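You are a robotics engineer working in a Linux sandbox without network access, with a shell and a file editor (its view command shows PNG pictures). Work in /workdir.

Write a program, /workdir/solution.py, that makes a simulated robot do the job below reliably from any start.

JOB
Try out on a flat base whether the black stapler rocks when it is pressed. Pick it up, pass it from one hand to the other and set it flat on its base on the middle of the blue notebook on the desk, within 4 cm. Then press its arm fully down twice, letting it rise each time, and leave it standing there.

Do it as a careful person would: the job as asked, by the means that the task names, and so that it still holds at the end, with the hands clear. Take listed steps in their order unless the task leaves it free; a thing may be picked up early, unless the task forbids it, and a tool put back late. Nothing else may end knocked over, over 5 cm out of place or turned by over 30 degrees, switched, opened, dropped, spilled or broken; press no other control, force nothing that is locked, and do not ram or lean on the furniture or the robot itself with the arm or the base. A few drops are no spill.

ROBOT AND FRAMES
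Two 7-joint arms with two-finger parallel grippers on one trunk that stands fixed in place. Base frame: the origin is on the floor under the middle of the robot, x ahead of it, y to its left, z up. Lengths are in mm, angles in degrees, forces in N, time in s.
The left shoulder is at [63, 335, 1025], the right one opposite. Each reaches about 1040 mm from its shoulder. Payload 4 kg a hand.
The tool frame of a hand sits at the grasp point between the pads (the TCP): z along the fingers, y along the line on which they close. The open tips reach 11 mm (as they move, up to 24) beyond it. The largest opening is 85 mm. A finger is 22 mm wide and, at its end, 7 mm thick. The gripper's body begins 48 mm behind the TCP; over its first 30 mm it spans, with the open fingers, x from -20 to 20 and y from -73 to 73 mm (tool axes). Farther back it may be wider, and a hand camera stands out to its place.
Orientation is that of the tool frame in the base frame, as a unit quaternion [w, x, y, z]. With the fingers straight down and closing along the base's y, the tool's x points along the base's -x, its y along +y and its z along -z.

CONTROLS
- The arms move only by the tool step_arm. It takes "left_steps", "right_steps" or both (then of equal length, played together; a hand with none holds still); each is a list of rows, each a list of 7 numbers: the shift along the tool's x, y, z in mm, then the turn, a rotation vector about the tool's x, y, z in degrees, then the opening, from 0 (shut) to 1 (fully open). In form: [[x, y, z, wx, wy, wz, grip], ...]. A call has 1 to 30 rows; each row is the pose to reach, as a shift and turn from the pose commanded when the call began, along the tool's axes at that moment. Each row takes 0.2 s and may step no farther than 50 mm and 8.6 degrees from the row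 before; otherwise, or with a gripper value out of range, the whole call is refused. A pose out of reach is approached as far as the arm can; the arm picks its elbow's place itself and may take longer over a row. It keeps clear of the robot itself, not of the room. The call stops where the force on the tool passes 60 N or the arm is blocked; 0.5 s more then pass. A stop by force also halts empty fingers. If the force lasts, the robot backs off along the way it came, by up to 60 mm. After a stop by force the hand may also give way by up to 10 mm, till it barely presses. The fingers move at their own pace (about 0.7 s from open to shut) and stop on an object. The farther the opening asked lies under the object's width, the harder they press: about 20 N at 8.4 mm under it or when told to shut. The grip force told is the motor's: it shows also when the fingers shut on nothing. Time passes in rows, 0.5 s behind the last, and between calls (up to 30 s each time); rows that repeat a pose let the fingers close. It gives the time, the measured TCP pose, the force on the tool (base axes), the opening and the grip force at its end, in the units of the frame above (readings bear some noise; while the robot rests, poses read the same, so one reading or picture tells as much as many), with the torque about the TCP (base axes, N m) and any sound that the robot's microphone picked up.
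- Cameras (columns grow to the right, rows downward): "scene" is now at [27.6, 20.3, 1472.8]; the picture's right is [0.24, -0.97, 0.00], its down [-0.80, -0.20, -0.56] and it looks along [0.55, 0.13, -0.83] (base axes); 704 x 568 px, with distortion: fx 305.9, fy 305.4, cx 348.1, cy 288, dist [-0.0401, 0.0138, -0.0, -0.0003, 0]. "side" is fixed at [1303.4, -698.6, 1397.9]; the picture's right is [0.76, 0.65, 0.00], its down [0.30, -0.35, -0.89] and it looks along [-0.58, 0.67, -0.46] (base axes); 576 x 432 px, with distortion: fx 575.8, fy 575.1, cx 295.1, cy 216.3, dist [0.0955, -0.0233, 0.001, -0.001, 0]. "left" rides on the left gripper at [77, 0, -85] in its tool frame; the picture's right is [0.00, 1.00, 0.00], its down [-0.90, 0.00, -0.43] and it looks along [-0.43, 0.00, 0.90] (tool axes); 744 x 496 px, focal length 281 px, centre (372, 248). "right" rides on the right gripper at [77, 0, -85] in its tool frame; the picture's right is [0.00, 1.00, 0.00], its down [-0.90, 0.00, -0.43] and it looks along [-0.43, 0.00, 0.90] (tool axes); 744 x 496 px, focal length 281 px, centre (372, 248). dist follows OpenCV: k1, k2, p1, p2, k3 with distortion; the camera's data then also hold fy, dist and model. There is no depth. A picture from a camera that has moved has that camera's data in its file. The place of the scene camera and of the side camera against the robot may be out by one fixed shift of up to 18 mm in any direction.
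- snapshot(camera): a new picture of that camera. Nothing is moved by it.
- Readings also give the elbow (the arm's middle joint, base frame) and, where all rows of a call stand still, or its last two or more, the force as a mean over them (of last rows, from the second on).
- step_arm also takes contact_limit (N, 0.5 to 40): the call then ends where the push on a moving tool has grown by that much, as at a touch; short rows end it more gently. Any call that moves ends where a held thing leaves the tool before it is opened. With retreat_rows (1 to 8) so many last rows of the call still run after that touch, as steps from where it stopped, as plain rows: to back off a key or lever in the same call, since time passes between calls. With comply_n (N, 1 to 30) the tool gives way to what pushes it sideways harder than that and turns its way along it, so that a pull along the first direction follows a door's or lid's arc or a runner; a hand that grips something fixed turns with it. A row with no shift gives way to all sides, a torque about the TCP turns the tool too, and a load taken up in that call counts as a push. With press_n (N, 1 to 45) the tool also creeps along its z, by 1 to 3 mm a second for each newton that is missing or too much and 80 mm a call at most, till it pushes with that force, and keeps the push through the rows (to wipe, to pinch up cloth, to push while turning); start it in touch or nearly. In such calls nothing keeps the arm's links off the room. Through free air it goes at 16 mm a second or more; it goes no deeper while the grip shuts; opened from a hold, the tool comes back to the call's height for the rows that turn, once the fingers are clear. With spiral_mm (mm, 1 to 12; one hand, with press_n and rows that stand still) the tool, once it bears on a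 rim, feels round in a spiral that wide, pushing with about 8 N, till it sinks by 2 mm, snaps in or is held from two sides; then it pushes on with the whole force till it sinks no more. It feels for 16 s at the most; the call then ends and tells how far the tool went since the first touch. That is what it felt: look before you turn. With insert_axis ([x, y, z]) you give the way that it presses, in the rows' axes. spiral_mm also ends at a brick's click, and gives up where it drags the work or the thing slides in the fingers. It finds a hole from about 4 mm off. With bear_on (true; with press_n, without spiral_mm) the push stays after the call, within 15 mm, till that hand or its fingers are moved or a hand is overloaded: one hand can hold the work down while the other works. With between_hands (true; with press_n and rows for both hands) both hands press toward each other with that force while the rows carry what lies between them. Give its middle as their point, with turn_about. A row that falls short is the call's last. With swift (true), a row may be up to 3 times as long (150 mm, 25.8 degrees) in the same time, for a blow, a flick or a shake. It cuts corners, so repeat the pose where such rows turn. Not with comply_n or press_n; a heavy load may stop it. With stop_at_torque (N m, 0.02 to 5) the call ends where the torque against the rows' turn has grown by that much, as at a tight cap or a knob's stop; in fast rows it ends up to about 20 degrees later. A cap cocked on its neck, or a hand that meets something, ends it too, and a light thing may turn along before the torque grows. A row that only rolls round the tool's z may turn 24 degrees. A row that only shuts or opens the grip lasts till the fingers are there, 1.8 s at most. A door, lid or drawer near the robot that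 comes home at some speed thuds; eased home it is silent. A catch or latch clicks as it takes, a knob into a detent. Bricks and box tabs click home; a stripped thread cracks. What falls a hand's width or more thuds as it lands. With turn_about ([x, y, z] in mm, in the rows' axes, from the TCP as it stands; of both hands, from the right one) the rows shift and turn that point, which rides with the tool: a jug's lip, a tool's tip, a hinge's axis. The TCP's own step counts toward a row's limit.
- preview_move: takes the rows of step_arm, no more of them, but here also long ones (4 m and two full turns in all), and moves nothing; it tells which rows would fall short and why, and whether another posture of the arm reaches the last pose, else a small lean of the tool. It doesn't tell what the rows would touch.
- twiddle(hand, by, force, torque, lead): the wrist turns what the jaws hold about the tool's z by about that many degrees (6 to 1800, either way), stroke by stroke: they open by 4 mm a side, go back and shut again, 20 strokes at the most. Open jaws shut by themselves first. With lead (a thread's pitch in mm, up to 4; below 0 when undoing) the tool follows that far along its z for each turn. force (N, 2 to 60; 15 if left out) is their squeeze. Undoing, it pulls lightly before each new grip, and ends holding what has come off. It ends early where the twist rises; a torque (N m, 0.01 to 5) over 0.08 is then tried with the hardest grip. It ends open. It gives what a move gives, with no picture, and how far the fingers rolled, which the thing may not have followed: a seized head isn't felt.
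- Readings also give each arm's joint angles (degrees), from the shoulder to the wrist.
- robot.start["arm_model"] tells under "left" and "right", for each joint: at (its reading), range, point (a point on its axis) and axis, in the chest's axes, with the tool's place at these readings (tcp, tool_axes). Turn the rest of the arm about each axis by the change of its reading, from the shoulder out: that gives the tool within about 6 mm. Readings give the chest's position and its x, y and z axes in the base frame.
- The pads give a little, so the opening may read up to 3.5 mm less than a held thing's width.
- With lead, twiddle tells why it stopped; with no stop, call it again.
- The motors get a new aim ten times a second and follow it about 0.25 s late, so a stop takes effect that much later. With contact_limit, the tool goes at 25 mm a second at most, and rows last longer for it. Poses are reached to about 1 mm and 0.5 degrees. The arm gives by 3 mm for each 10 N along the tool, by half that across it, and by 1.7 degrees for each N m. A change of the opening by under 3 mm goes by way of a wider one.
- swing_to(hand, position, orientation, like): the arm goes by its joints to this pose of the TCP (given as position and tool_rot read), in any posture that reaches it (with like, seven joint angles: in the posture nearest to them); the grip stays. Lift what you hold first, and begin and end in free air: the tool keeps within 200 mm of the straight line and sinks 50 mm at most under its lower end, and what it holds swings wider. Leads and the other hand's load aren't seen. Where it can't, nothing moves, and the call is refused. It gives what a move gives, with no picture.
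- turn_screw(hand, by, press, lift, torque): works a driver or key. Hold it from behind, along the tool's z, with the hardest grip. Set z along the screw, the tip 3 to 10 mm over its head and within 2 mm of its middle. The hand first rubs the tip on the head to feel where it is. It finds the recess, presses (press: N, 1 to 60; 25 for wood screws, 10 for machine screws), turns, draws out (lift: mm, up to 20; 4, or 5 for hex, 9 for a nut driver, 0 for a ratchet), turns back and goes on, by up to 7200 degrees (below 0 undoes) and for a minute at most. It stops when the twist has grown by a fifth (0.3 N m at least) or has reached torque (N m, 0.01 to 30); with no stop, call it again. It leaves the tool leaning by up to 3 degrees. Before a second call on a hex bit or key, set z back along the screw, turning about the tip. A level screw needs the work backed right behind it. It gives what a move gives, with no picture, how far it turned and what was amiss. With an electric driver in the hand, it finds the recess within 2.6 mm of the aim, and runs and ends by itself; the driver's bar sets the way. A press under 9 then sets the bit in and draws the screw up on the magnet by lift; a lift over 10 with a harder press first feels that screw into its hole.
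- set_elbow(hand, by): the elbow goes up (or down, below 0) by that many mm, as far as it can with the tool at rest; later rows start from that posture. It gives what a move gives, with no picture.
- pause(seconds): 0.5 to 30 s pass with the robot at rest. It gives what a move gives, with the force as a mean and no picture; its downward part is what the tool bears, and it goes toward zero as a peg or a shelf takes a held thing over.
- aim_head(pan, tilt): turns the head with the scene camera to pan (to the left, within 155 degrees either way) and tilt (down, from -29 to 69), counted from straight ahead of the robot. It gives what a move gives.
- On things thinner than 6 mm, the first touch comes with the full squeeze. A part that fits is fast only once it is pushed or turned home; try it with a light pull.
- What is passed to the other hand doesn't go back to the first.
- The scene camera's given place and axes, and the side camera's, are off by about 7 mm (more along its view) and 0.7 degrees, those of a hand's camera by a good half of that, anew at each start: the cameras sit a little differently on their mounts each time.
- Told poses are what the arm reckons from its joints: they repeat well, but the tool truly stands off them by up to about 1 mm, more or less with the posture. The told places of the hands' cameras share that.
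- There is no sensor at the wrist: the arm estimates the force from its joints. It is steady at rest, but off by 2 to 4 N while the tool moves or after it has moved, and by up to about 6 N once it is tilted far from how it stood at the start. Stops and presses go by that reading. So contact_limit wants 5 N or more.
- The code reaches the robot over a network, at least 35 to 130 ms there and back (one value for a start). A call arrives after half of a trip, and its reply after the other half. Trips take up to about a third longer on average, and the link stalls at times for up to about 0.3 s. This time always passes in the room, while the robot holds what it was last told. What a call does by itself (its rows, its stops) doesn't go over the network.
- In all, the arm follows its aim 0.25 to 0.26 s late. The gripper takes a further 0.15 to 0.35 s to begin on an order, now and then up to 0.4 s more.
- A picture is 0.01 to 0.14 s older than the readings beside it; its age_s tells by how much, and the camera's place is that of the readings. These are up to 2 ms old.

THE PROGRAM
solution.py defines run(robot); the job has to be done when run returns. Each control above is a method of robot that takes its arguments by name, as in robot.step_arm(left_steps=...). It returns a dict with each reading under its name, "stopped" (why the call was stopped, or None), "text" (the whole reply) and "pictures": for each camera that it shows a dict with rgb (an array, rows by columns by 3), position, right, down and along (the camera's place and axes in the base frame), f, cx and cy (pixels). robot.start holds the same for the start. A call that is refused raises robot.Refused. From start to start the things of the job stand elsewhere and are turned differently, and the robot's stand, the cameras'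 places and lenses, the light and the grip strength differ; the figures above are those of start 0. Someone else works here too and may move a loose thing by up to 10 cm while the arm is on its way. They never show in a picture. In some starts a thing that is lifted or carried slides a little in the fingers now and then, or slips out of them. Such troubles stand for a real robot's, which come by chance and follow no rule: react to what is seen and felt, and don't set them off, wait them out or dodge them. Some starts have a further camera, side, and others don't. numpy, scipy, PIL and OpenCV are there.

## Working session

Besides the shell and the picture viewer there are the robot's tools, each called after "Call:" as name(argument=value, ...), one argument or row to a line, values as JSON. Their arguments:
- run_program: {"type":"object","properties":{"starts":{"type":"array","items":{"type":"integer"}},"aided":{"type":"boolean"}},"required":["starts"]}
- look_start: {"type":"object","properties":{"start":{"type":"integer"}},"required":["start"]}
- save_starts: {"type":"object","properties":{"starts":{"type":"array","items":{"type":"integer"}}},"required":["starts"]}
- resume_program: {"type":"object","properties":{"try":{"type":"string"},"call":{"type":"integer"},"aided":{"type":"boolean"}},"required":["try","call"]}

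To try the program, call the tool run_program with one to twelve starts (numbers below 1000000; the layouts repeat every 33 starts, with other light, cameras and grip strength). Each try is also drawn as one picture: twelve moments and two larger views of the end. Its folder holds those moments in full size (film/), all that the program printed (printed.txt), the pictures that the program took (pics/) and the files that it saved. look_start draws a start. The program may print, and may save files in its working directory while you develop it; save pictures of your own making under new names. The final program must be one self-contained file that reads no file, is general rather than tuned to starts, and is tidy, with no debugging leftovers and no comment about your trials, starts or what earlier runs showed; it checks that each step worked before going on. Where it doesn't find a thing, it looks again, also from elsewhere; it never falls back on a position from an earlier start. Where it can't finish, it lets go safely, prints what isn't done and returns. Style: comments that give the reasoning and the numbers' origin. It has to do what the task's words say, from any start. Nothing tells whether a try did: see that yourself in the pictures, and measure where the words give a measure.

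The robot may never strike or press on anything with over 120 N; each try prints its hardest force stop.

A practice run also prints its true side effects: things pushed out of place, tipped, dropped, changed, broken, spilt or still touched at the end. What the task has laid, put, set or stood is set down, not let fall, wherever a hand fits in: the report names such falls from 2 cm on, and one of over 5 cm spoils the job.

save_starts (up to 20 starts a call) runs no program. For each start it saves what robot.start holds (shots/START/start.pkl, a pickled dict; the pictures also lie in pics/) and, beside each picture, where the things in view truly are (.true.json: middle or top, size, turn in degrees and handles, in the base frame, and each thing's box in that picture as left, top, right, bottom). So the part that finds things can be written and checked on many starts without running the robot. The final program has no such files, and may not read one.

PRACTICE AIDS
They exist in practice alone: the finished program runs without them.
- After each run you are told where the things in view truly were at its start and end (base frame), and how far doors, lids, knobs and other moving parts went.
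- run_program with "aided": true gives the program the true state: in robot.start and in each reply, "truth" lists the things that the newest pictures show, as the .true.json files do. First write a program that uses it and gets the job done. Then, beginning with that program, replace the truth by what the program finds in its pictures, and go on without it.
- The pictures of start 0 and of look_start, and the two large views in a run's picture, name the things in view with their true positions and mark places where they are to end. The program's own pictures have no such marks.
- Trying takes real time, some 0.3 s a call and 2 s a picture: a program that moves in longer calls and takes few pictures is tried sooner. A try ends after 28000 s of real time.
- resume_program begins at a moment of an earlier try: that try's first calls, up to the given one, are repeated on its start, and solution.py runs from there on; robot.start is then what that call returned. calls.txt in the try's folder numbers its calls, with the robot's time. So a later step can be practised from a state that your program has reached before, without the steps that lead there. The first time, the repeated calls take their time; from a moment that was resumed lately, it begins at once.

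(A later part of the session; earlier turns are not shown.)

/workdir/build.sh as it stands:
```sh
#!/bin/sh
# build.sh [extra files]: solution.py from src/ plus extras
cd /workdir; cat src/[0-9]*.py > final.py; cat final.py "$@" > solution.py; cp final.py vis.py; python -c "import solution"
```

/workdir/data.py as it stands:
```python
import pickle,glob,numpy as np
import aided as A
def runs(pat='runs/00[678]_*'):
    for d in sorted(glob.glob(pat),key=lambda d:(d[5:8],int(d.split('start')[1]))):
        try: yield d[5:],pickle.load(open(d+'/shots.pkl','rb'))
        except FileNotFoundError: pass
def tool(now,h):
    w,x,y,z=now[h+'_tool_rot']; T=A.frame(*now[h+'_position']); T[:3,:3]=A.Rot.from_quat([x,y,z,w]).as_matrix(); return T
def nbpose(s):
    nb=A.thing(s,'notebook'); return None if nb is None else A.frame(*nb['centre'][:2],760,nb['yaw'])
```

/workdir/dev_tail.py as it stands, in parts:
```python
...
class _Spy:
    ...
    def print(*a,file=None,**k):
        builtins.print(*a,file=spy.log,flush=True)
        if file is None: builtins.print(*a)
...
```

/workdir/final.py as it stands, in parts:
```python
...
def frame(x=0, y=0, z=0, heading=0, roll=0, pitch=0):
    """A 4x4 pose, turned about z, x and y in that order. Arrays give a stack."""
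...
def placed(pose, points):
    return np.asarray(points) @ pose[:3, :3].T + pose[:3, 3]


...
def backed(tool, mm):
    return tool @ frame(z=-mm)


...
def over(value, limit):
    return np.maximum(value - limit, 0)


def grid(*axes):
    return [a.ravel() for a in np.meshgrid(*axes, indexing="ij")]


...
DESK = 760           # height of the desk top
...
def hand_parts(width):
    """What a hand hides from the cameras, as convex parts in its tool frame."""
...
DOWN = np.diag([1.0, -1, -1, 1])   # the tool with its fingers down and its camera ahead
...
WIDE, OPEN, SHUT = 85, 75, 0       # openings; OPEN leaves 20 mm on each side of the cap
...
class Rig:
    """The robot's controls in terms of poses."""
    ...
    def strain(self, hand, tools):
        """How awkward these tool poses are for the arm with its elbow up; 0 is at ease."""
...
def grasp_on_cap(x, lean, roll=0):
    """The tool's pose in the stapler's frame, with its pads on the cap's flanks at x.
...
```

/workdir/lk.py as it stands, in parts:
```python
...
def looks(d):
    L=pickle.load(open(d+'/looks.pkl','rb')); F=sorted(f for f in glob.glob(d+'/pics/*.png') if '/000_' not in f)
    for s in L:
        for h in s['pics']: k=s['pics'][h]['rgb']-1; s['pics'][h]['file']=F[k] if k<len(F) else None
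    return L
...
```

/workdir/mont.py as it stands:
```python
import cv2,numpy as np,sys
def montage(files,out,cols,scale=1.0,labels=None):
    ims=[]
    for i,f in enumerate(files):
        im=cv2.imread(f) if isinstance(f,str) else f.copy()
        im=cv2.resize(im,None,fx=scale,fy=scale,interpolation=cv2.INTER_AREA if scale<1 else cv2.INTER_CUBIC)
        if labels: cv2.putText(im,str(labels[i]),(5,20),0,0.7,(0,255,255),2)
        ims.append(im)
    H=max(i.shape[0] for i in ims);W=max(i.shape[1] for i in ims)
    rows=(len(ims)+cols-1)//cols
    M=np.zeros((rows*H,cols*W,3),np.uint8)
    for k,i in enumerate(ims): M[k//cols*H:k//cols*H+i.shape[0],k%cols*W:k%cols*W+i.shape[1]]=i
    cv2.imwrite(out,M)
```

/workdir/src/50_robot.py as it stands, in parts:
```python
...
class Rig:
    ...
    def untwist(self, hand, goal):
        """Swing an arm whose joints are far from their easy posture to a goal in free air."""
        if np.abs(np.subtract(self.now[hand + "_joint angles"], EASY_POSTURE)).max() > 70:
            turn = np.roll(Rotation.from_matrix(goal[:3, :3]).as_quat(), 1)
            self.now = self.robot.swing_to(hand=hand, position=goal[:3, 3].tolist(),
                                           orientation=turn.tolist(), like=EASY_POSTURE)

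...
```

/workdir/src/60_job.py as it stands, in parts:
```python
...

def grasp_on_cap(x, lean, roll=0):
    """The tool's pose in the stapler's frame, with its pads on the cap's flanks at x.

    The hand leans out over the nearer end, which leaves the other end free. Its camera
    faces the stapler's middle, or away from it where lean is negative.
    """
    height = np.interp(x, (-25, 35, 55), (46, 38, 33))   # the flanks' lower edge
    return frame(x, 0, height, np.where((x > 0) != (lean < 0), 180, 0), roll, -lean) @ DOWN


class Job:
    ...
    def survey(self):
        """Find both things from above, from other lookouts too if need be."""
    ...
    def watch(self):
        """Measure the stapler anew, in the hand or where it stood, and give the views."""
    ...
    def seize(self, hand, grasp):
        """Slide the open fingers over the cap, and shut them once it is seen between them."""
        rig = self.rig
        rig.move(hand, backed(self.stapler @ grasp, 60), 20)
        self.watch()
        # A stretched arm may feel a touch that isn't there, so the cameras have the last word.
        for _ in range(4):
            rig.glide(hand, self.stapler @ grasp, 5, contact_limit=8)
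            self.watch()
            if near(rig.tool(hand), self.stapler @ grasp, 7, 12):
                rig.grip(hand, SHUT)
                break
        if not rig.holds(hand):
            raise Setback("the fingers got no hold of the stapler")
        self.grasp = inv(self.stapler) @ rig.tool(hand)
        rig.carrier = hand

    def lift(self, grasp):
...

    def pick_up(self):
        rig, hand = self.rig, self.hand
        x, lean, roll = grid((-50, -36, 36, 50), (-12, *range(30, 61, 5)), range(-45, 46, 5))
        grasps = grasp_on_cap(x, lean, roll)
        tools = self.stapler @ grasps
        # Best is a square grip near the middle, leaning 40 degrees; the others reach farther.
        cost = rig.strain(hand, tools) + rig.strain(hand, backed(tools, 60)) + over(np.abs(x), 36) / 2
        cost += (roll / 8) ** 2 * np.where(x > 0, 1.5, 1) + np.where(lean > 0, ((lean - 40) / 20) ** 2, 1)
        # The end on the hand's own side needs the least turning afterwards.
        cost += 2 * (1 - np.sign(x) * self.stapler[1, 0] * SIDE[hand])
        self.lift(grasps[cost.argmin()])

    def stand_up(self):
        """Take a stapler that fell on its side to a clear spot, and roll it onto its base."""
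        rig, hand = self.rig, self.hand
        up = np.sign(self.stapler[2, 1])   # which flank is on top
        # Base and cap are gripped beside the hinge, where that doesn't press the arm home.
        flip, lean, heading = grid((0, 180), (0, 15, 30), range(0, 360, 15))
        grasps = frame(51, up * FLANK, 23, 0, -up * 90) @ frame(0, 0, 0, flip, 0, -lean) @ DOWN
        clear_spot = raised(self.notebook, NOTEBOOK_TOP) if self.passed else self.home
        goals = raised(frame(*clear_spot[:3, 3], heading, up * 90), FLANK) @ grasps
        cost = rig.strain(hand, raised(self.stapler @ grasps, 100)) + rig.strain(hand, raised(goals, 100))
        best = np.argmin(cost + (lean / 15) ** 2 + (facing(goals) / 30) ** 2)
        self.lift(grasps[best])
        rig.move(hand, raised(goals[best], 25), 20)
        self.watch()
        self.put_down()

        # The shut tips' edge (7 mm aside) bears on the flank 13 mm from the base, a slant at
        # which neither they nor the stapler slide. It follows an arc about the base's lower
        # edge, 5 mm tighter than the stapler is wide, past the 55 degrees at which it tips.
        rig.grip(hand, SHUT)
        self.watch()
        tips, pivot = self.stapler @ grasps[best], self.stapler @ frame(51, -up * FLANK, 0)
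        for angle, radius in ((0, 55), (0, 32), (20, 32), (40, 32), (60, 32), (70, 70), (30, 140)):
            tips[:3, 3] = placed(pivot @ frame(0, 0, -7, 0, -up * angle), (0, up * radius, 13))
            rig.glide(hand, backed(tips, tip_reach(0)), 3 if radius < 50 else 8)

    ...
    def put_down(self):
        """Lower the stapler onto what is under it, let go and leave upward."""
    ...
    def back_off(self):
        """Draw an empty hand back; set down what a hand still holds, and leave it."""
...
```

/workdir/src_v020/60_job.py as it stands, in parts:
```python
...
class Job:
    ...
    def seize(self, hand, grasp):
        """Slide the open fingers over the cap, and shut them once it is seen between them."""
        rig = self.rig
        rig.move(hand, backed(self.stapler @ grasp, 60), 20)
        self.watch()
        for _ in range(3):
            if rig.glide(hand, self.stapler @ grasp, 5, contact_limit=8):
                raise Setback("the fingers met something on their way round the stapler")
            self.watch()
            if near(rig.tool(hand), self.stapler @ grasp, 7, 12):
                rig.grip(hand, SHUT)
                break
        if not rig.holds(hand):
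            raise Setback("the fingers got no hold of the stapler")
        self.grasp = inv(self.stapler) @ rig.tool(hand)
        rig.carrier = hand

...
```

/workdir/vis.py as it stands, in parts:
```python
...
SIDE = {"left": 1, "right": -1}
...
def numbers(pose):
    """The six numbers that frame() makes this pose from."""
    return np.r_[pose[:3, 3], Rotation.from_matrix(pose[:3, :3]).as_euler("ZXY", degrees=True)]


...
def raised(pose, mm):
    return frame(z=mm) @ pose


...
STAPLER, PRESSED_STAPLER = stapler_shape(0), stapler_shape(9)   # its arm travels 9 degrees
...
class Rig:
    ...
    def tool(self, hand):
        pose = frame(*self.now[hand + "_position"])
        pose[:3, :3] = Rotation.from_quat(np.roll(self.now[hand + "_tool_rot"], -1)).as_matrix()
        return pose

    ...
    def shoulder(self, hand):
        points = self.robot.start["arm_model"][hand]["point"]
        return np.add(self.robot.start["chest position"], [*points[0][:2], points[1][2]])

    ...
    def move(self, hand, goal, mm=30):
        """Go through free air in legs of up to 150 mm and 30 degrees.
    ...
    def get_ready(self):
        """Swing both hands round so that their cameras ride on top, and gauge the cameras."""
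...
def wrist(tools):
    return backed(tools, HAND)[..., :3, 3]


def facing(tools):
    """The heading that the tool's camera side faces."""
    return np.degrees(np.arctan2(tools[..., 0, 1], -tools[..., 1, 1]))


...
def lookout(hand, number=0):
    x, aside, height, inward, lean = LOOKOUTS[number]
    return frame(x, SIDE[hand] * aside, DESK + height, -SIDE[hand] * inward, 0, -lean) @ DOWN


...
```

```bash
cd /workdir && for s in 362 296 230; do echo "### $s"; awk '/PARKED/{f=1} f{print}' runs/023_start$s/log.txt | awk '/== survey/{s=1} /find_stapler|== pick/{s=0} !s{print}' | cut -c1-150 | head -34; done
```

```text
### 362
PARKED [1018. -110.  764.  177.    0.   -3.]
70 step_ l 430 251 1060 -12 0 -38 | F -2 -1 -2 w 85.2 | j 2 -14 -7 128 -7 28 8 | e -39 339 1434  
71 step_ r 430 -251 1060 12 0 -38 | F 0 2 1 w 85.2 | j -15 -14 -20 127 -18 29 20 | e -43 -308 1432  
   find_stapler [1018.4, -105.1, 759.4, 177.2, -0.0, 0.2]
== pick_up
86 step_ l 560 192 1050 -10 -9 -42 | F 0 -1 -2 w 75.2 | j 5 6 -8 116 -15 16 7 | e 103 332 1443  
88 step_ l 649 124 1002 -9 -18 -47 | F 0 1 -2 w 75.2 | j 1 24 -20 110 -23 -2 8 | e 226 332 1411  
90 step_ l 738 57 954 -7 -27 -51 | F -2 -1 -1 w 75.2 | j 4 41 -24 98 -23 -14 5 | e 335 318 1343  
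91 step_ l 827 -11 903 -5 -36 -56 | F -1 -1 -3 w 75.2 | j 8 59 -28 80 -23 -21 4 | e 416 288 1245  
93 set_e l 828 -11 903 -5 -36 -56 | F -1 -1 -2 w 75.2 | j 14 56 -17 80 -11 -19 -17 | e 401 254 1259  
95 step_ l 917 -79 855 -3 -45 -60 | F -1 0 -2 w 75.2 | j 20 75 -16 52 -16 -16 -19 | e 443 199 1138  
   follow 0.59 [1019.8, -110.9, 759.4, 177.0, 0.1, 0.1] d [-1.7, 5.7, 0.0, -0.2, 0.2, -0.1]
97 step_ l 919 -85 814 -3 -45 -60 | F -1 -1 -1 w 75.2 | j 20 80 -17 48 -14 -17 -20 | e 450 193 1102  
   follow 0.55 [1020.6, -111.2, 759.6, 177.0, 0.4, 0.1] d [-0.8, 0.3, 0.1, -0.0, 0.2, -0.0]
101 step_ l 966 -105 804 -2 -44 -59 | F -1 0 0 w 75.2 | j 27 90 10 19 -33 3 -26 | e 437 142 1021 stopped in row 13 (left hand): the force on the tool 
   follow 0.45 [1019.8, -111.6, 760.0, 177.5, 0.7, 0.2] d [0.8, 0.4, 0.4, 0.5, 0.3, 0.1]
104 step_ l 968 -105 805 -3 -45 -60 | F 0 0 -1 w 75.2 | j 27 91 8 19 -33 2 -25 | e 437 144 1019 stopped in row 3 (left hand): the force on the tool ch
   follow 0.45 [1020.0, -111.8, 760.3, 177.5, 0.9, 0.2] d [-0.3, 0.2, 0.3, -0.0, 0.2, 0.0]
106 step_ l 967 -104 805 -2 -45 -60 | F -2 0 0 w 75.2 | j 27 90 8 20 -33 1 -25 | e 437 144 1021 stopped in row 3 (left hand): the force on the tool ch
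   follow 0.46 [1019.8, -112.4, 760.3, 177.6, 1.1, 0.3] d [0.2, 0.7, 0.0, 0.1, 0.2, 0.1]
108 step_ l 968 -104 806 -2 -46 -60 | F -1 0 2 w 75.2 | j 26 90 4 20 -31 0 -23 | e 440 148 1021 stopped in row 3 (left hand): the force on the tool ch
   follow 0.46 [1020.2, -112.8, 760.3, 177.8, 1.3, 0.4] d [-0.4, 0.4, -0.0, 0.2, 0.2, 0.1]
Setback: the fingers got no hold of the stapler.
== back_off
110 step_ l 968 -104 806 -3 -46 -60 | F 1 1 2 w 75.2 | j 26 90 2 20 -30 -1 -22 | e 440 150 1022  
111 step_ l 917 -80 844 -3 -46 -60 | F 0 -1 -3 w 75.2 | j 19 76 -18 51 -15 -18 -19 | e 448 202 1127  
   find_stapler None
135 step_ l 539 191 1131 -12 0 -42 | F -1 -3 -2 w 85.2 | j -17 -1 -35 106 7 32 -11 | e 50 334 1445  
136 step_ r 541 -189 1130 12 0 -41 | F -1 1 0 w 85.2 | j -16 0 -35 105 9 34 -12 | e 55 -335 1446  
   follow 0.63 [1018.2, -106.2, 759.4, 177.8, -0.0, -0.1] d [-0.5, -0.8, -0.3, -0.0, -0.0, -0.1]
   find_stapler [1018.2, -106.2, 759.4, 177.8, -0.0, -0.1]
== pick_up
147 step_ r 541 -213 1130 12 0 -42 | F -1 2 0 w 85.2 | j -19 -1 -32 106 2 33 -3 | e 46 -332 1445  
149 step_ l 634 122 1062 -10 -12 -47 | F -2 -2 -1 w 75.2 | j 2 17 -23 105 30 13 -42 | e 181 332 1428  
### 296
PARKED [1019. -110.  760.  177.   -0.    0.]
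68 step_ l 430 250 1060 -12 0 -38 | F -2 1 1 w 85.1 | j 1 -14 -8 128 -7 27 7 | e -40 338 1434  
69 step_ r 430 -251 1060 12 0 -38 | F 1 1 1 w 85.1 | j -8 -14 -14 128 -14 28 14 | e -41 -322 1433  
   find_stapler None
83 step_ l 540 190 1130 -12 0 -42 | F -1 1 0 w 85.1 | j 3 0 -16 106 9 33 -12 | e 55 336 1446  
84 step_ r 541 -190 1130 12 0 -42 | F -1 -1 0 w 85.1 | j -8 0 -26 106 8 33 -12 | e 55 -335 1446  
   follow 0.56 [1024.2, -109.9, 760.0, 177.6, 0.0, -0.0] d [0.1, -0.0, 0.0, 0.1, 0.0, -0.0]
   find_stapler [1024.2, -109.9, 760.0, 177.6, 0.0, -0.0]
== pick_up
93 step_ r 539 -214 1130 12 0 -42 | F 1 0 2 w 85.1 | j -10 -2 -24 107 1 33 -2 | e 45 -333 1445  
96 step_ l 636 122 1062 -9 -11 -46 | F -2 3 0 w 75.2 | j 11 16 -11 104 16 13 -30 | e 174 313 1429  
97 step_ l 732 52 992 -7 -22 -51 | F -2 2 0 w 75.2 | j 18 34 -4 96 12 -4 -37 | e 285 262 1374  
99 step_ l 827 -16 924 -5 -34 -55 | F -3 3 -1 w 75.2 | j 22 53 -3 79 5 -14 -41 | e 373 210 1279  
100 step_ l 923 -85 856 -2 -45 -60 | F -2 2 -1 w 75.2 | j 27 74 1 49 -7 -13 -44 | e 425 153 1138  
   follow 0.56 [1020.8, -109.7, 760.1, 176.9, 0.2, 0.1] d [3.4, -0.1, 0.1, -0.7, 0.2, 0.1]
103 step_ l 920 -82 814 -3 -45 -60 | F -2 3 0 w 75.2 | j 25 78 -1 48 -1 -16 -48 | e 435 158 1110  
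   follow 0.05 [1001.9, -142.9, 774.9, 171.9, 25.4, -5.2] d [17.0, 34.3, 14.6, -4.9, 25.2, -5.4]
Setback: the stapler is no longer where it was.
== back_off
105 step_ l 920 -82 814 -3 -45 -60 | F -2 3 0 w 75.2 | j 25 78 -1 48 -1 -16 -48 | e 435 158 1110  
106 step_ l 870 -59 855 -3 -45 -60 | F -2 2 -1 w 75.2 | j 25 67 -1 68 -2 -25 -47 | e 414 171 1187  
   find_stapler [966.6, -168.2, 760.3, -170.3, -0.0, 0.0]
== pick_up
135 step_ r 470 -308 1100 12 0 -38 | F 1 1 0 w 85.1 | j -10 -10 -4 118 -20 37 30 | e -17 -323 1439  
137 step_ l 550 176 1052 -8 -9 -40 | F -4 2 -1 w 75.2 | j 5 6 -13 114 2 19 -14 | e 102 332 1444  
139 step_ l 630 93 1006 -3 -18 -43 | F -3 2 -2 w 75.2 | j 24 21 1 108 9 5 -36 | e 199 274 1418  
140 step_ l 708 9 957 1 -27 -45 | F -2 2 -1 w 75.2 | j 32 36 7 96 2 -3 -42 | e 276 202 1363  
142 step_ l 787 -74 909 5 -36 -48 | F -3 4 -1 w 75.2 | j 38 53 13 78 -8 -6 -49 | e 327 125 1278  
143 step_ l 869 -157 864 10 -45 -50 | F -3 1 0 w 75.2 | j 45 73 30 48 -25 2 -60 | e 350 48 1142  
   follow 0.55 [962.4, -168.2, 760.5, -171.1, 0.2, 0.2] d [4.2, -0.7, 0.2, -0.8, 0.2, 0.1]
146 step_ l 862 -156 819 9 -45 -51 | F -3 2 -1 w 75.2 | j 44 76 26 50 -24 -4 -58 | e 358 49 1122  
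   follow 0.53 [962.9, -168.2, 760.9, -170.8, 0.3, 0.4] d [-0.5, 0.0, 0.4, 0.3, 0.1, 0.2]
150 step_ l 911 -173 801 9 -45 -51 | F -3 2 1 w 75.6 | j 41 89 44 23 -30 12 -70 | e 381 58 1027 stopped in row 13 (left hand): the force on the tool c
   follow 0.44 [964.2, -170.4, 761.2, -169.2, 0.5, 0.4] d [-0.9, 2.4, 0.3, 1.5, 0.2, 0.0]
### 230
PARKED [ 1.018e+03 -1.110e+02  7.610e+02  1.770e+02  1.000e+00  0.000e+00]
68 step_ l 430 250 1061 -12 0 -38 | F 0 0 1 w 85.2 | j 2 -14 -8 128 -6 28 6 | e -39 338 1434  
70 step_ r 430 -251 1060 12 0 -38 | F -2 1 0 w 85.2 | j -12 -14 -18 127 -16 29 17 | e -42 -314 1433  
   find_stapler None
84 step_ l 540 190 1130 -12 0 -42 | F -1 0 -2 w 85.2 | j 3 -1 -15 106 7 33 -11 | e 53 336 1445  
86 step_ r 540 -189 1129 12 0 -42 | F -2 0 -1 w 85.2 | j -13 0 -32 106 8 33 -12 | e 54 -335 1446  
   follow 0.57 [1023.9, -108.8, 759.6, 177.7, 0.0, -0.1] d [-1.3, 0.9, -0.2, 0.2, 0.0, -0.0]
   find_stapler [1023.9, -108.8, 759.6, 177.7, 0.0, -0.1]
== pick_up
95 step_ r 540 -214 1130 12 0 -42 | F -2 0 -2 w 85.2 | j -15 -2 -29 107 1 32 -2 | e 44 -332 1445  
96 step_ l 636 122 1061 -10 -11 -46 | F 0 0 0 w 75.3 | j 10 16 -12 104 14 12 -28 | e 176 314 1429  
98 step_ l 733 54 994 -7 -23 -51 | F 0 -2 0 w 75.3 | j 19 34 -4 96 10 -4 -35 | e 284 260 1374  
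100 step_ l 827 -15 924 -5 -34 -55 | F -1 -2 -1 w 75.3 | j 22 53 -3 79 4 -14 -40 | e 373 211 1280  
102 step_ l 923 -84 855 -2 -45 -60 | F 0 -1 -1 w 75.3 | j 26 74 0 49 -6 -12 -43 | e 427 159 1138  
   follow 0.56 [1020.0, -110.8, 758.6, 177.0, 0.4, -0.1] d [3.9, 2.2, -1.0, -0.7, 0.3, 0.0]
104 step_ l 920 -83 814 -3 -45 -60 | F -1 -2 -1 w 75.3 | j 25 78 -3 48 -4 -16 -43 | e 437 163 1110  
   follow 0.16 [997.1, -136.8, 768.7, -177.3, 21.1, -1.1] d [21.5, 27.2, 9.8, 5.7, 20.7, -1.0]
Setback: the stapler is no longer where it was.
== back_off
106 step_ l 920 -83 814 -3 -45 -60 | F 0 -1 -1 w 75.3 | j 25 78 -3 48 -4 -16 -43 | e 437 163 1110  
107 step_ l 868 -59 854 -3 -45 -60 | F 0 -1 -1 w 75.3 | j 24 67 -4 68 -3 -25 -43 | e 417 178 1187  
   find_stapler [965.7, -143.9, 760.1, -177.2, 0.1, 0.1]
== pick_up
130 step_ r 470 -304 1100 12 0 -38 | F -1 1 -1 w 85.2 | j -14 -10 -9 118 -20 37 30 | e -16 -316 1439  
132 step_ l 550 181 1053 -9 -6 -41 | F 0 -1 -1 w 75.3 | j -109 -12 -114 114 -41 23 30 | e 76 239 1436  
133 step_ l 629 103 1006 -6 -13 -45 | F 0 -1 0 w 75.3 | j -130 -25 -139 108 -73 17 48 | e 163 180 1405  
135 step_ l 708 25 958 -3 -18 -49 | F -1 0 -2 w 75.3 | j -130 -41 -142 96 -102 15 60 | e 228 107 1340  
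137 step_ l 786 -52 911 0 -24 -51 | F 0 -1 -1 w 75.3 | j -133 -56 -146 77 -110 10 52 | e 284 62 1260  
138 step_ l 865 -131 864 3 -30 -55 | F -1 -1 0 w 75.3 | j -144 -70 -170 49 -111 -10 60 | e 368 81 1169  
   follow 0.56 [962.4, -147.5, 767.3, -177.6, 1.7, 1.0] d [3.5, 3.5, 7.2, -0.4, 1.6, 0.9]
141 step_ l 862 -133 829 1 -32 -56 | F -1 -1 -1 w 75.3 | j -134 -76 -144 51 -115 3 40 | e 334 26 1122  
   follow 0.57 [961.7, -148.4, 766.9, -177.8, 1.8, 0.9] d [0.8, 0.9, -0.5, -0.2, 0.1, -0.1]
144 step_ l 912 -148 803 2 -31 -56 | F -3 0 4 w 75.9 | j -147 -85 -176 26 -128 -14 81 | e 403 88 1063  
   follow 0.50 [960.9, -146.9, 767.8, -177.5, 1.8, 1.0] d [0.7, -1.6, 0.9, 0.3, 0.0, 0.2]
```

```bash
cd /workdir && ./build.sh dev_tail.py && cat > t11.py <<'E'
import pickle,glob,numpy as np,types
from final import *
np.set_printoptions(suppress=True,linewidth=160,precision=1)
st=pickle.load(open(sorted(glob.glob('shots/*/start.pkl'))[0],'rb'))
rig=Rig(types.SimpleNamespace(start=st))
H=np.vstack(hand_parts(OPEN))
if __name__=='__main__':
  for n in ((968,-105,805,-3,-45,-60),(964,-94,801,-4,-45,-59),(911,-173,801,9,-45,-51),(912,-148,803,2,-31,-56)):
    T=frame(*n)@DOWN; print([round(placed(T,p)[:,2].min()) for p in hand_parts(OPEN)])
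LAY=np.array([[724,354,58],[640,360,-41],[799,287,-108],[729,127,-60],[814,37,19],[670,159,-158],[810,202,92],[776,119,144],[546,175,7],[598,-73,72],[733,149,-18],[796,145,1],[681,331,82],[771,46,-139],[729,76,10],[805,246,-121],[789,225,-108],[636,160,48],[828,318,-177],[823,187,173],[848,298,-176],[831,71,93],[767,370,165],[795,73,-77],[788,410,-12],[730,29,-10],[800,155,-174],[658,114,-81],[844,191,10],[718,110,-161],[875,130,94],[755,1,-165],[926,-71,173]])
def cases(n=30):
    rng=np.random.default_rng(0)
    for k,(x,y,h) in enumerate(LAY):
        yield k,0,frame(x,y,DESK,h)
        for _ in range(n):
            a=rng.uniform(0,6.283); d=rng.uniform(45,95)
            yield k,1,frame(x+d*np.cos(a),y+d*np.sin(a),DESK,h+rng.uniform(-38,38))
if __name__=='__main__':
  x,lean,roll=grid((-50,-36,36,50),(-12,*range(30,61,5)),range(-45,46,5)); G=grasp_on_cap(x,lean,roll)
  out=[]
  for k,m,S in cases():
    T=S@G; s=rig.strain('left',T)+rig.strain('left',backed(T,60))
    c=s+over(np.abs(x),36)/2+(roll/8)**2*np.where(x>0,1.5,1)+np.where(lean>0,((lean-40)/20)**2,1)+2*(1-np.sign(x)*S[1,0])
    b=c.argmin(); out.append((k,m,x[b],lean[b],roll[b],s[b],placed(T[b],H)[:,2].min()))
  out=np.array(out)
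  print('unmoved, rolled:',out[(out[:,1]==0)&(out[:,4]!=0)])
  M=out[out[:,1]==1]
  print({r:int((np.abs(M[:,4])==r).sum()) for r in range(0,46,5)},len(M),'desk',(M[:,6]<762).sum(),np.unique(M[M[:,6]<762,0],return_counts=True))
E
./build.sh; python3 t11.py
```

```text
[782, 786, 845, 844, 787, 757, 761, 820, 818]
[779, 783, 842, 841, 784, 753, 758, 816, 815]
[785, 793, 846, 850, 793, 752, 761, 815, 821]
[794, 799, 860, 870, 792, 762, 774, 808, 821]
unmoved, rolled: [[  2.    0.   36.   35.   -5.    0.  775.6]
 [  6.    0.   36.  -12.  -10.    0.1 773.1]
 [ 10.    0.  -36.   30.   -5.    0.1 784. ]
 [ 16.    0.  -36.  -12.  -15.    0.  777.2]
 [ 21.    0.   36.   35.   15.    0.  767.2]
 [ 22.    0.   36.   30.    5.    1.2 775.7]
 [ 24.    0.  -36.   30.   10.    2.  779.7]
 [ 30.    0.   36.   30.   20.    2.5 763.6]]
{0: 647, 5: 148, 10: 71, 15: 49, 20: 37, 25: 18, 30: 6, 35: 7, 40: 5, 45: 2} 990 desk 19 (array([ 6., 21., 30., 31., 32.]), array([1, 4, 5, 2, 7]))
```

```bash
cd /workdir && cat > t12.py <<'E'
from t11 import *
def g2(x,lean,roll,skew):
    height = np.interp(x, (-25, 35, 55), (46, 38, 33))
    return frame(x, 0, height, np.where((x > 0) != (lean < 0), 180, 0)+skew, roll, -lean) @ DOWN
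def pl(P,pts): return pts@np.swapaxes(P[...,:3,:3],-1,-2)+P[...,None,:3,3]
def clear(G,w):
    low=pl(G,np.vstack(hand_parts(w)))[...,2].min(-1)
    p=pl(inv(G),np.vstack(STAPLER.parts[1:]))
    inway=(np.abs(p[...,0])<25)&(p[...,2]<25)
    gap=w/2-(np.abs(p[...,1])*inway).max(-1)
    return low,gap
for name,w,xs,leans,rolls,skews in (('noskew',75,(-50,-36,36,50),(-12,*range(30,71,5)),range(-45,46,5),[0]),
   ('skew75',75,(-50,-36,36,50),(-12,*range(30,71,5)),range(-30,31,5),range(-40,41,10)),
   ('skew85',85,(-50,-36,36,50),(-12,*range(30,71,5)),range(-30,31,5),range(-40,41,10)),
   ('skew75x56',75,(-52,-36,36,56),(-12,*range(30,71,5)),range(-30,31,5),range(-40,41,10))):
    x,lean,roll,skew=grid(xs,leans,rolls,skews); G=g2(x,lean,roll,skew); low,gap=clear(G,w); ok=(low>4)&(gap>6)
    x,lean,roll,skew,G=(v[ok] for v in (x,lean,roll,skew,G))
    out=[]
    for k,m,S in cases(60):
        if k not in (6,21,30,31,32,2,4,23,13,16,24,22): continue
        T=S@G; s=rig.strain('left',T)+rig.strain('left',backed(T,60))
        c=s+over(np.abs(x),36)/2+(roll/8)**2*np.where(x>0,1.5,1)+np.where(lean>0,((lean-40)/20)**2,1)+2*(1-np.sign(x)*S[1,0])+(skew/10)**2
        b=c.argmin(); out.append((k,m,x[b],lean[b],roll[b],skew[b],s[b],norm(wrist(T[b])-rig.shoulder('left'))))
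    out=np.array(out); M=out[out[:,1]==1]
    print(name,len(G),'stretch>727',np.unique(M[M[:,7]>727,0],return_counts=True),'>735',(M[:,7]>735).sum(),'skews',{r:int((np.abs(M[:,5])==r).sum()) for r in range(0,41,10)},'rolls',{r:int((np.abs(M[:,4])==r).sum()) for r in range(0,41,5)})
    if name=='skew75': print(out[out[:,1]==0]); print(M[np.argsort(-M[:,6])[:14]])
E
python3 t12.py
```

```text
noskew 406 stretch>727 (array([13., 21., 30., 32.]), array([ 3,  9, 14,  4])) >735 23 skews {0: 720, 10: 0, 20: 0, 30: 0, 40: 0} rolls {0: 308, 5: 110, 10: 101, 15: 79, 20: 65, 25: 27, 30: 30, 35: 0, 40: 0}
skew75 2506 stretch>727 (array([], dtype=float64), array([], dtype=int64)) >735 0 skews {0: 415, 10: 197, 20: 80, 30: 27, 40: 1} rolls {0: 331, 5: 199, 10: 100, 15: 50, 20: 27, 25: 12, 30: 1, 35: 0, 40: 0}
[[  2.    0.   36.   35.   -5.    0.    0.  695. ]
 [  4.    0.  -36.   40.    0.    0.    0.  647.8]
 [  6.    0.   36.   30.    5.   10.    1.3 697. ]
 [ 13.    0.   36.   35.    0.    0.    0.4 694.8]
 [ 16.    0.  -36.  -12.  -15.    0.    0.  689.6]
 [ 21.    0.   36.   45.    5.   10.    0.4 701.5]
 [ 22.    0.   36.   30.    5.    0.    1.2 522.6]
 [ 23.    0.  -36.   40.    0.    0.    0.  683. ]
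 [ 24.    0.  -36.   30.    5.   10.    1.2 544. ]
 [ 30.    0.   36.   40.   10.   20.    0.  694. ]
 [ 31.    0.   36.   40.    0.    0.    0.  609.1]
 [ 32.    0.   36.   50.    0.    0.    0.2 699.9]]
[[ 32.    1.   50.   65.   -5.    0.   17.5 725.3]
 [ 32.    1.   36.   65.   -5.  -30.   13.5 723.9]
 [ 32.    1.   36.   60.    5.  -10.   12.1 725.1]
 [ 24.    1.  -36.  -12.  -20.    0.   12.  626.9]
 [ 32.    1.   36.   65.  -10.  -20.   11.1 721.9]
 [ 32.    1.   36.   60.    0.  -10.   10.1 720.2]
 [ 32.    1.   36.   60.   -5.    0.    9.9 725. ]
 [ 32.    1.   36.   60.    0.  -10.    8.7 722.7]
 [ 32.    1.   36.   60.    0.    0.    8.  721.5]
 [ 32.    1.   36.   55.    0.    0.    7.9 722. ]
 [ 32.    1.   36.   65.   -5.  -10.    7.9 721.2]
 [ 32.    1.   36.   60.   -5.  -10.    7.4 720.9]
 [ 22.    1.   36.  -12.  -10.    0.    6.8 665.5]
 [ 32.    1.   36.   60.    0.  -10.    6.6 714.4]]
skew85 3290 stretch>727 (array([], dtype=float64), array([], dtype=int64)) >735 0 skews {0: 415, 10: 197, 20: 81, 30: 23, 40: 4} rolls {0: 331, 5: 199, 10: 102, 15: 51, 20: 25, 25: 11, 30: 1, 35: 0, 40: 0}
skew75x56 2500 stretch>727 (array([], dtype=float64), array([], dtype=int64)) >735 0 skews {0: 415, 10: 197, 20: 80, 30: 27, 40: 1} rolls {0: 331, 5: 199, 10: 100, 15: 50, 20: 27, 25: 12, 30: 1, 35: 0, 40: 0}
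```

```bash
cd /workdir && cat > t13.py <<'E'
from lk import *
for r in sorted(glob.glob('runs/01[128]_*')+glob.glob('runs/02*')):
    try: L=pickle.load(open(r+'/looks.pkl','rb'))
    except Exception: continue
    for s in L:
        if s.get('held') and s['tag']=='pick_up':
            h=min(SIDE,key=lambda h:abs(s['now'][h+'_width']-35)); T=tool(s['now'],h)@np.diag([1.,-1,-1,1])
            a,b=numbers(inv(s['expected'])@T),numbers(inv(s['found'][1])@T)
            if abs(a[4])>7: print(r[5:],a,b,round(s['found'][0],2),s['now'][h+'_width'],s['now'][h+'_gripper_force'])
E
python3 t13.py
```

```text
011_start105 [ 39.4   0.7  37.4   0.1 -10.2  12.1] [40.5 -1.  37.   0.9 -8.9 12.1] 0.36 35.3 37.2
012_start156 [-35.5   0.3  45.5  -0.4  10.5 -30.3] [-35.8   0.1  45.2  -0.4  10.9 -30.2] 0.54 36.5 39.0
018_start214 [-36.   -0.5  46.1 179.9 -14.9  12.4] [ -36.2    0.6   45.6 -179.7  -14.3   12. ] 0.53 36.3 38.5
018_start219 [  35.1    0.1   39.2 -179.9   15.1  -35.5] [  35.8   -0.2   38.8 -178.6   13.3  -36.7] 0.52 36.0 21.9
020_start228 [  36.4   -0.3   41.1 -179.9   19.9  -30.4] [  35.5    1.5   42.  -176.6   15.2  -32. ] 0.52 36.0 34.2
021_start255 [-36.3  -1.1  46.5   0.2  10.3 -30. ] [-36.4  -0.3  46.   -0.4   9.8 -33.4] 0.53 36.0 22.5
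021_start263 [ 36.3  -0.8  37.6 179.9   9.9 -39.8] [ 35.8  -0.7  37.4 179.8   9.6 -39.9] 0.59 36.0 37.5
022_start255 [-36.6  -0.5  46.9  -0.1  10.3 -30.1] [-36.3   0.3  46.4  -0.3  10.5 -34.1] 0.56 36.0 23.1
022_start255 [-36.3   0.3  46.4  -0.3  10.5 -34.1] [-36.9   0.3  46.3  -0.4  10.8 -36. ] 0.54 36.0 23.5
```

```bash
cd /workdir && python3 - <<'E'
def sub(f,a,b):
    t=open(f).read(); assert t.count(a)==1,(f,a,t.count(a)); open(f,'w').write(t.replace(a,b))
f='src/60_job.py'
sub(f,'def grasp_on_cap(x, lean, roll=0):','def grasp_on_cap(x, lean, roll=0, skew=0):')
sub(f,'''np.where((x > 0) != (lean < 0), 180, 0), roll, -lean) @ DOWN
''','''np.where((x > 0) != (lean < 0), 180, 0) + skew, roll, -lean) @ DOWN


def has_room(grasp):
    """Whether the open hand slides in 4 mm clear of the desk and 6 mm clear of the flanks."""
    x, y, z = placed(inv(grasp), np.vstack(STAPLER.parts[1:])).T
    passed_by = (np.abs(x) < 25) & (z < 25)
    lowest = placed(grasp, np.vstack(hand_parts(OPEN)))[:, 2].min()
    return lowest > 4 and np.abs(y[passed_by]).max() < OPEN / 2 - 6


def squared(stapler, tool):
    """The stapler's pose once the closing pads have turned it to lie along them."""
    skew = (facing(tool) - np.degrees(np.arctan2(stapler[1, 0], stapler[0, 0])) + 90) % 180 - 90
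    return frame(*tool[:3, 3], skew) @ frame(*-tool[:3, 3]) @ stapler
''')
sub(f,'''        # A stretched arm may feel a touch that isn't there, so the cameras have the last word.
        for _ in range(4):
''','''        for _ in range(3):
''')
sub(f,'''        self.grasp = inv(self.stapler) @ rig.tool(hand)
        rig.carrier = hand''','''        self.grasp = inv(squared(self.stapler, rig.tool(hand))) @ rig.tool(hand)
        rig.carrier = hand''')
t=open(f).read(); a=t.index('    def pick_up'); b=t.index('    def stand_up')
t=t[:a]+'''    def pick_up(self):
        rig, hand = self.rig, self.hand
        x, lean, roll, skew = grid((-50, -36, 36, 50), (-12, *range(30, 71, 5)),
                                   range(-25, 26, 5), range(-40, 41, 10))
        grasps = grasp_on_cap(x, lean, roll, skew)
        tools = self.stapler @ grasps
        cost = rig.strain(hand, tools) + rig.strain(hand, backed(tools, 60))
        # Best is a square grip near the middle, leaning 40 degrees; the others reach farther.
        cost += over(np.abs(x), 36) / 2 + (roll / 7) ** 2 + (skew / 10) ** 2
        cost += np.where(lean > 0, ((lean - 40) / 20) ** 2, 1)
        # The end on the hand's own side needs the least turning afterwards.
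        cost += 2 * (1 - np.sign(x) * self.stapler[1, 0] * SIDE[hand])
        self.lift(next(filter(has_room, grasps[cost.argsort()])))

'''+t[b:]
open(f,'w').write(t)
E
cat > hook_park.py <<'E'

def _hook(spy):
    j=Job(spy); r=j.rig; r.get_ready(); j.survey(); x,y,_,h=numbers(j.stapler)[:4]
    far=x>900
    j.hand='right' if far else 'left'
    S=frame(*[(1012,-110),(967,-160),(1020,-75)][np.random.randint(3)],DESK,h+np.random.uniform(-10,30)) if far else frame(x+85,y-20,DESK,h+(-20 if h>0 else 25))
    G=grasp_on_cap(*grid([-48,48],[40,58],range(-20,21,10))); G=G[[has_room(g) for g in G]]
    for _ in range(5):
        try:
            j.lift(G[np.argmin(r.strain(j.hand,S@G)+r.strain(j.hand,j.stapler@G))]) if far else j.pick_up()
            if not far:
                C=frame(*S[:3,3],numbers(S)[3]+np.arange(-40,41,2)); S=C[np.argmin(r.strain(j.hand,C@j.grasp)+np.abs(np.arange(-40,41,2)))]
            r.move(j.hand,raised(S,25)@j.grasp,20); j.watch(); j.put_down(); break
        except Setback as e: print('PARK',e); j.back_off(); j.survey()
    for h in SIDE: r.move(h,lookout(h))
    print('PARKED',*numbers(j.stapler).round()[[0,1,3]])
    spy.start={**spy.start,**{k:v for k,v in r.now.items()}}
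E
./build.sh dev_tail.py hook_park.py; awk '/PARKED/{f=1} f{print}' runs/023_start230/log.txt | sed -n 22,75p | cut -c1-140
```

```text
   follow 0.16 [997.1, -136.8, 768.7, -177.3, 21.1, -1.1] d [21.5, 27.2, 9.8, 5.7, 20.7, -1.0]
Setback: the stapler is no longer where it was.
== back_off
106 step_ l 920 -83 814 -3 -45 -60 | F 0 -1 -1 w 75.3 | j 25 78 -3 48 -4 -16 -43 | e 437 163 1110  
107 step_ l 868 -59 854 -3 -45 -60 | F 0 -1 -1 w 75.3 | j 24 67 -4 68 -3 -25 -43 | e 417 178 1187  
== survey
109 step_ l 768 20 916 -5 -34 -55 | F 0 -2 -2 w 85.2 | j 19 47 -4 95 7 -23 -41 | e 354 234 1311  
111 step_ l 669 101 978 -8 -23 -49 | F 1 -1 0 w 85.2 | j 10 28 -10 110 17 -10 -38 | e 256 303 1396  
112 step_ l 569 180 1038 -10 -11 -44 | F 0 -1 -1 w 85.2 | j -22 12 -41 117 19 10 -27 | e 132 366 1438  
115 step_ l 471 260 1100 -12 0 -38 | F 1 -1 -1 w 85.2 | j -55 -15 -47 117 -35 41 38 | e -12 239 1429  
116 step_ r 470 -260 1100 12 0 -38 | F -1 1 -1 w 85.2 | j -15 -10 -18 118 -14 35 17 | e -17 -315 1438  
   find_notebook [850.4, -367.8, 760.4, 26.8, -0.4, 0.2]
   follow 0.56 [965.7, -143.9, 760.1, -177.2, 0.1, 0.1] d [0.9, -0.9, 0.1, 0.1, 0.1, 0.0]
   find_stapler [965.7, -143.9, 760.1, -177.2, 0.1, 0.1]
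== pick_up
130 step_ r 470 -304 1100 12 0 -38 | F -1 1 -1 w 85.2 | j -14 -10 -9 118 -20 37 30 | e -16 -316 1439  
132 step_ l 550 181 1053 -9 -6 -41 | F 0 -1 -1 w 75.3 | j -109 -12 -114 114 -41 23 30 | e 76 239 1436  
133 step_ l 629 103 1006 -6 -13 -45 | F 0 -1 0 w 75.3 | j -130 -25 -139 108 -73 17 48 | e 163 180 1405  
135 step_ l 708 25 958 -3 -18 -49 | F -1 0 -2 w 75.3 | j -130 -41 -142 96 -102 15 60 | e 228 107 1340  
137 step_ l 786 -52 911 0 -24 -51 | F 0 -1 -1 w 75.3 | j -133 -56 -146 77 -110 10 52 | e 284 62 1260  
138 step_ l 865 -131 864 3 -30 -55 | F -1 -1 0 w 75.3 | j -144 -70 -170 49 -111 -10 60 | e 368 81 1169  
   follow 0.56 [962.4, -147.5, 767.3, -177.6, 1.7, 1.0] d [3.5, 3.5, 7.2, -0.4, 1.6, 0.9]
141 step_ l 862 -133 829 1 -32 -56 | F -1 -1 -1 w 75.3 | j -134 -76 -144 51 -115 3 40 | e 334 26 1122  
   follow 0.57 [961.7, -148.4, 766.9, -177.8, 1.8, 0.9] d [0.8, 0.9, -0.5, -0.2, 0.1, -0.1]
144 step_ l 912 -148 803 2 -31 -56 | F -3 0 4 w 75.9 | j -147 -85 -176 26 -128 -14 81 | e 403 88 1063  
   follow 0.50 [960.9, -146.9, 767.8, -177.5, 1.8, 1.0] d [0.7, -1.6, 0.9, 0.3, 0.0, 0.2]
148 step_ l 912 -149 809 2 -32 -56 | F -3 0 6 w 38.1 | j -147 -84 -175 27 -130 -14 83 | e 402 88 1066  
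150 step_ l 906 -145 824 3 -31 -54 | F 0 -1 -3 w 36.0 | j -148 -81 -177 29 -137 -16 92 | e 401 91 1088 stopped in row 6 (left hand): the arm
Setback: the left arm was stopped: stopped in row 6 (left hand): the arm was blocked; the commanded pose is now the measured one.
== back_off
153 step_ l 907 -145 812 2 -31 -55 | F -1 -1 0 w 36.0 | j -146 -82 -170 29 -142 -13 91 | e 397 83 1079 stopped in row 13 (left hand): the fo
154 step_ l 906 -145 812 3 -30 -54 | F 1 -1 -1 w 74.7 | j -147 -83 -173 28 -142 -15 93 | e 398 85 1078  
157 step_ l 889 -140 912 3 -31 -54 | F -1 -1 0 w 74.7 | j -146 -70 -174 38 -146 -17 98 | e 378 94 1167  
== survey
158 step_ l 806 -59 949 0 -25 -51 | F 0 -2 -1 w 85.2 | j -147 -51 -172 71 -140 -6 99 | e 324 137 1291  
160 step_ l 721 20 987 -3 -18 -47 | F 0 -1 0 w 85.2 | j -152 -35 -176 91 -146 -5 116 | e 264 202 1370  
162 step_ l 638 100 1025 -6 -12 -45 | F -1 -1 0 w 85.2 | j -156 -20 -176 105 -174 -9 155 | e 184 256 1420  
164 step_ l 613 123 1036 -6 -10 -44 | F -1 -1 0 w 85.2 | j -158 -15 -176 108 -176 -12 160 | e 157 270 1430  
166 step_ l 556 172 1061 -8 -5 -42 | F 0 -2 -1 w 85.2 | j -160 -5 -176 114 -175 -18 166 | e 91 299 1444  
Setback: the left arm fell short of its goal.
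== back_off
== survey
166 step_ l 540 188 1068 -8 -4 -41 | F 1 -2 -1 w 85.2 | j -160 -2 -175 115 -175 -21 168 | e 71 307 1445  
Setback: the left arm fell short of its goal.
== back_off
== survey
167 step_ l 529 197 1071 -8 -3 -41 | F 0 -2 -1 w 85.2 | j -160 -1 -174 116 -175 -22 169 | e 59 311 1446  
Setback: the left arm fell short of its goal.
== back_off
== survey
170 step_ l 470 260 1101 -12 0 -38 | F 0 -1 0 w 85.2 | j -119 14 -134 117 -162 -35 169 | e 0 404 1435  
179 swing l 471 260 1100 -12 0 -38 | F -1 -1 0 w 85.2 | j 1 -10 -5 118 -8 35 10 | e -14 337 1439  
180 step_ r 470 -260 1100 12 0 -38 | F -1 -1 -1 w 85.2 | j -15 -10 -18 117 -13 35 16 | e -16 -316 1438  
   find_notebook [850.5, -363.5, 760.0, 26.9, -0.1, 0.2]
```

```bash
cd /workdir && cat > t14.py <<'E'
import glob,re,numpy as np
# joint 1/3 on leaving the lookout vs. two legs later
for r in sorted(glob.glob('runs/018*/log.txt')+glob.glob('runs/02*/log.txt')):
    seq={'l':[],'r':[]}
    for l in open(r):
        m=re.match(r'(\d+) \S+ ([lr]) (.*?) \|.*\| j (.*?) \|',l)
        if m and int(m[1])>10: seq[m[2]].append((int(m[1]),np.array(m[3].split(),int),np.array(m[4].split(),int)))
    for h,S in seq.items():
        for i in range(len(S)-3):
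            if abs(S[i][1][0]-470)<5 and S[i+1][1][0]>480:
                a=np.abs(S[i][2][[0,2]]).max(); b=max(np.abs(s[2][[0,2]]).max() for s in S[i+1:i+4])
                if a>30 or b>70: print(r[5:-8],h,S[i][0],S[i][2][:3],[s[2][:3].tolist() for s in S[i+1:i+4]])
E
python3 t14.py
```

```text
018_start207 l 109 [ 37 -12  24] [[37, 5, 6], [47, 23, 8], [52, 41, 10]]
018_start207 l 136 [ 49 -14  32] [[47, 4, 18], [57, 23, 20], [58, 42, 21]]
018_start207 l 164 [ 53 -14  35] [[51, 4, 22], [59, 24, 24], [60, 42, 25]]
018_start207 l 190 [ 54 -14  36] [[52, 5, 23], [60, 24, 26], [61, 42, 26]]
018_start207 l 216 [ 55 -15  36] [[52, 4, 22], [61, 24, 25], [63, 43, 26]]
018_start207 l 243 [ 56 -15  37] [[53, 4, 24], [62, 24, 28], [62, 43, 28]]
018_start207 l 272 [ 57 -15  38] [[55, 5, 26], [61, 24, 27], [62, 42, 28]]
020_start230 l 95 [-46 -13 -40] [[-32, 10, -49], [0, 24, -20], [11, 39, -11]]
020_start230 l 134 [-47 -14 -42] [[-31, 10, -49], [2, 24, -18], [12, 39, -10]]
020_start230 l 219 [-50 -14 -43] [[-32, 10, -50], [1, 24, -19], [13, 39, -8]]
020_start230 l 259 [-57 -16 -48] [[-115, -14, -112], [-132, -30, -129], [-137, -46, -136]]
020_start230 l 297 [-66 -19 -52] [[-111, -17, -105], [-128, -33, -123], [-134, -48, -129]]
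020_start239 r 176 [ 48 -14  32] [[53, 5, 36], [42, 21, 20], [36, 37, 9]]
020_start239 r 227 [ 54 -14  36] [[55, 12, 62], [33, 31, 46], [23, 48, 39]]
021_start246 l 132 [-34 -11 -32] [[-18, 12, -36], [1, 29, -21], [7, 47, -18]]
022_start255 l 81 [ 35 -12  22] [[33, 11, 32], [15, 35, 17], [10, 65, 13]]
023_start230 l 115 [-55 -15 -47] [[-109, -12, -114], [-130, -25, -139], [-130, -41, -142]]
023_start362 l 234 [-34 -12 -33] [[-22, 8, -40], [9, 23, -11], [21, 39, -1]]
023_start362 l 334 [-34 -12 -32] [[-36, 0, -55], [-34, -12, -32], [-34, -12, -33]]
023_start362 l 372 [-34 -12 -33] [[-38, 0, -56], [-30, -11, -30], [-30, -11, -30]]
```

```bash
cd /workdir && python3 - <<'E'
def sub(f,a,b):
    t=open(f).read(); assert t.count(a)==1,(f,a,t.count(a)); open(f,'w').write(t.replace(a,b))
f='src/50_robot.py'
sub(f,'''        """Swing an arm whose joints are far from their easy posture to a goal in free air."""
''','''        """Swing a twisted arm to a goal in free air, before a joint flips over or runs to its end."""
''')
sub(f,'EASY_POSTURE)).max() > 70:','EASY_POSTURE)).max() > 35:')
E
./build.sh dev_tail.py hook_park.py
```

```text
(no output)
```

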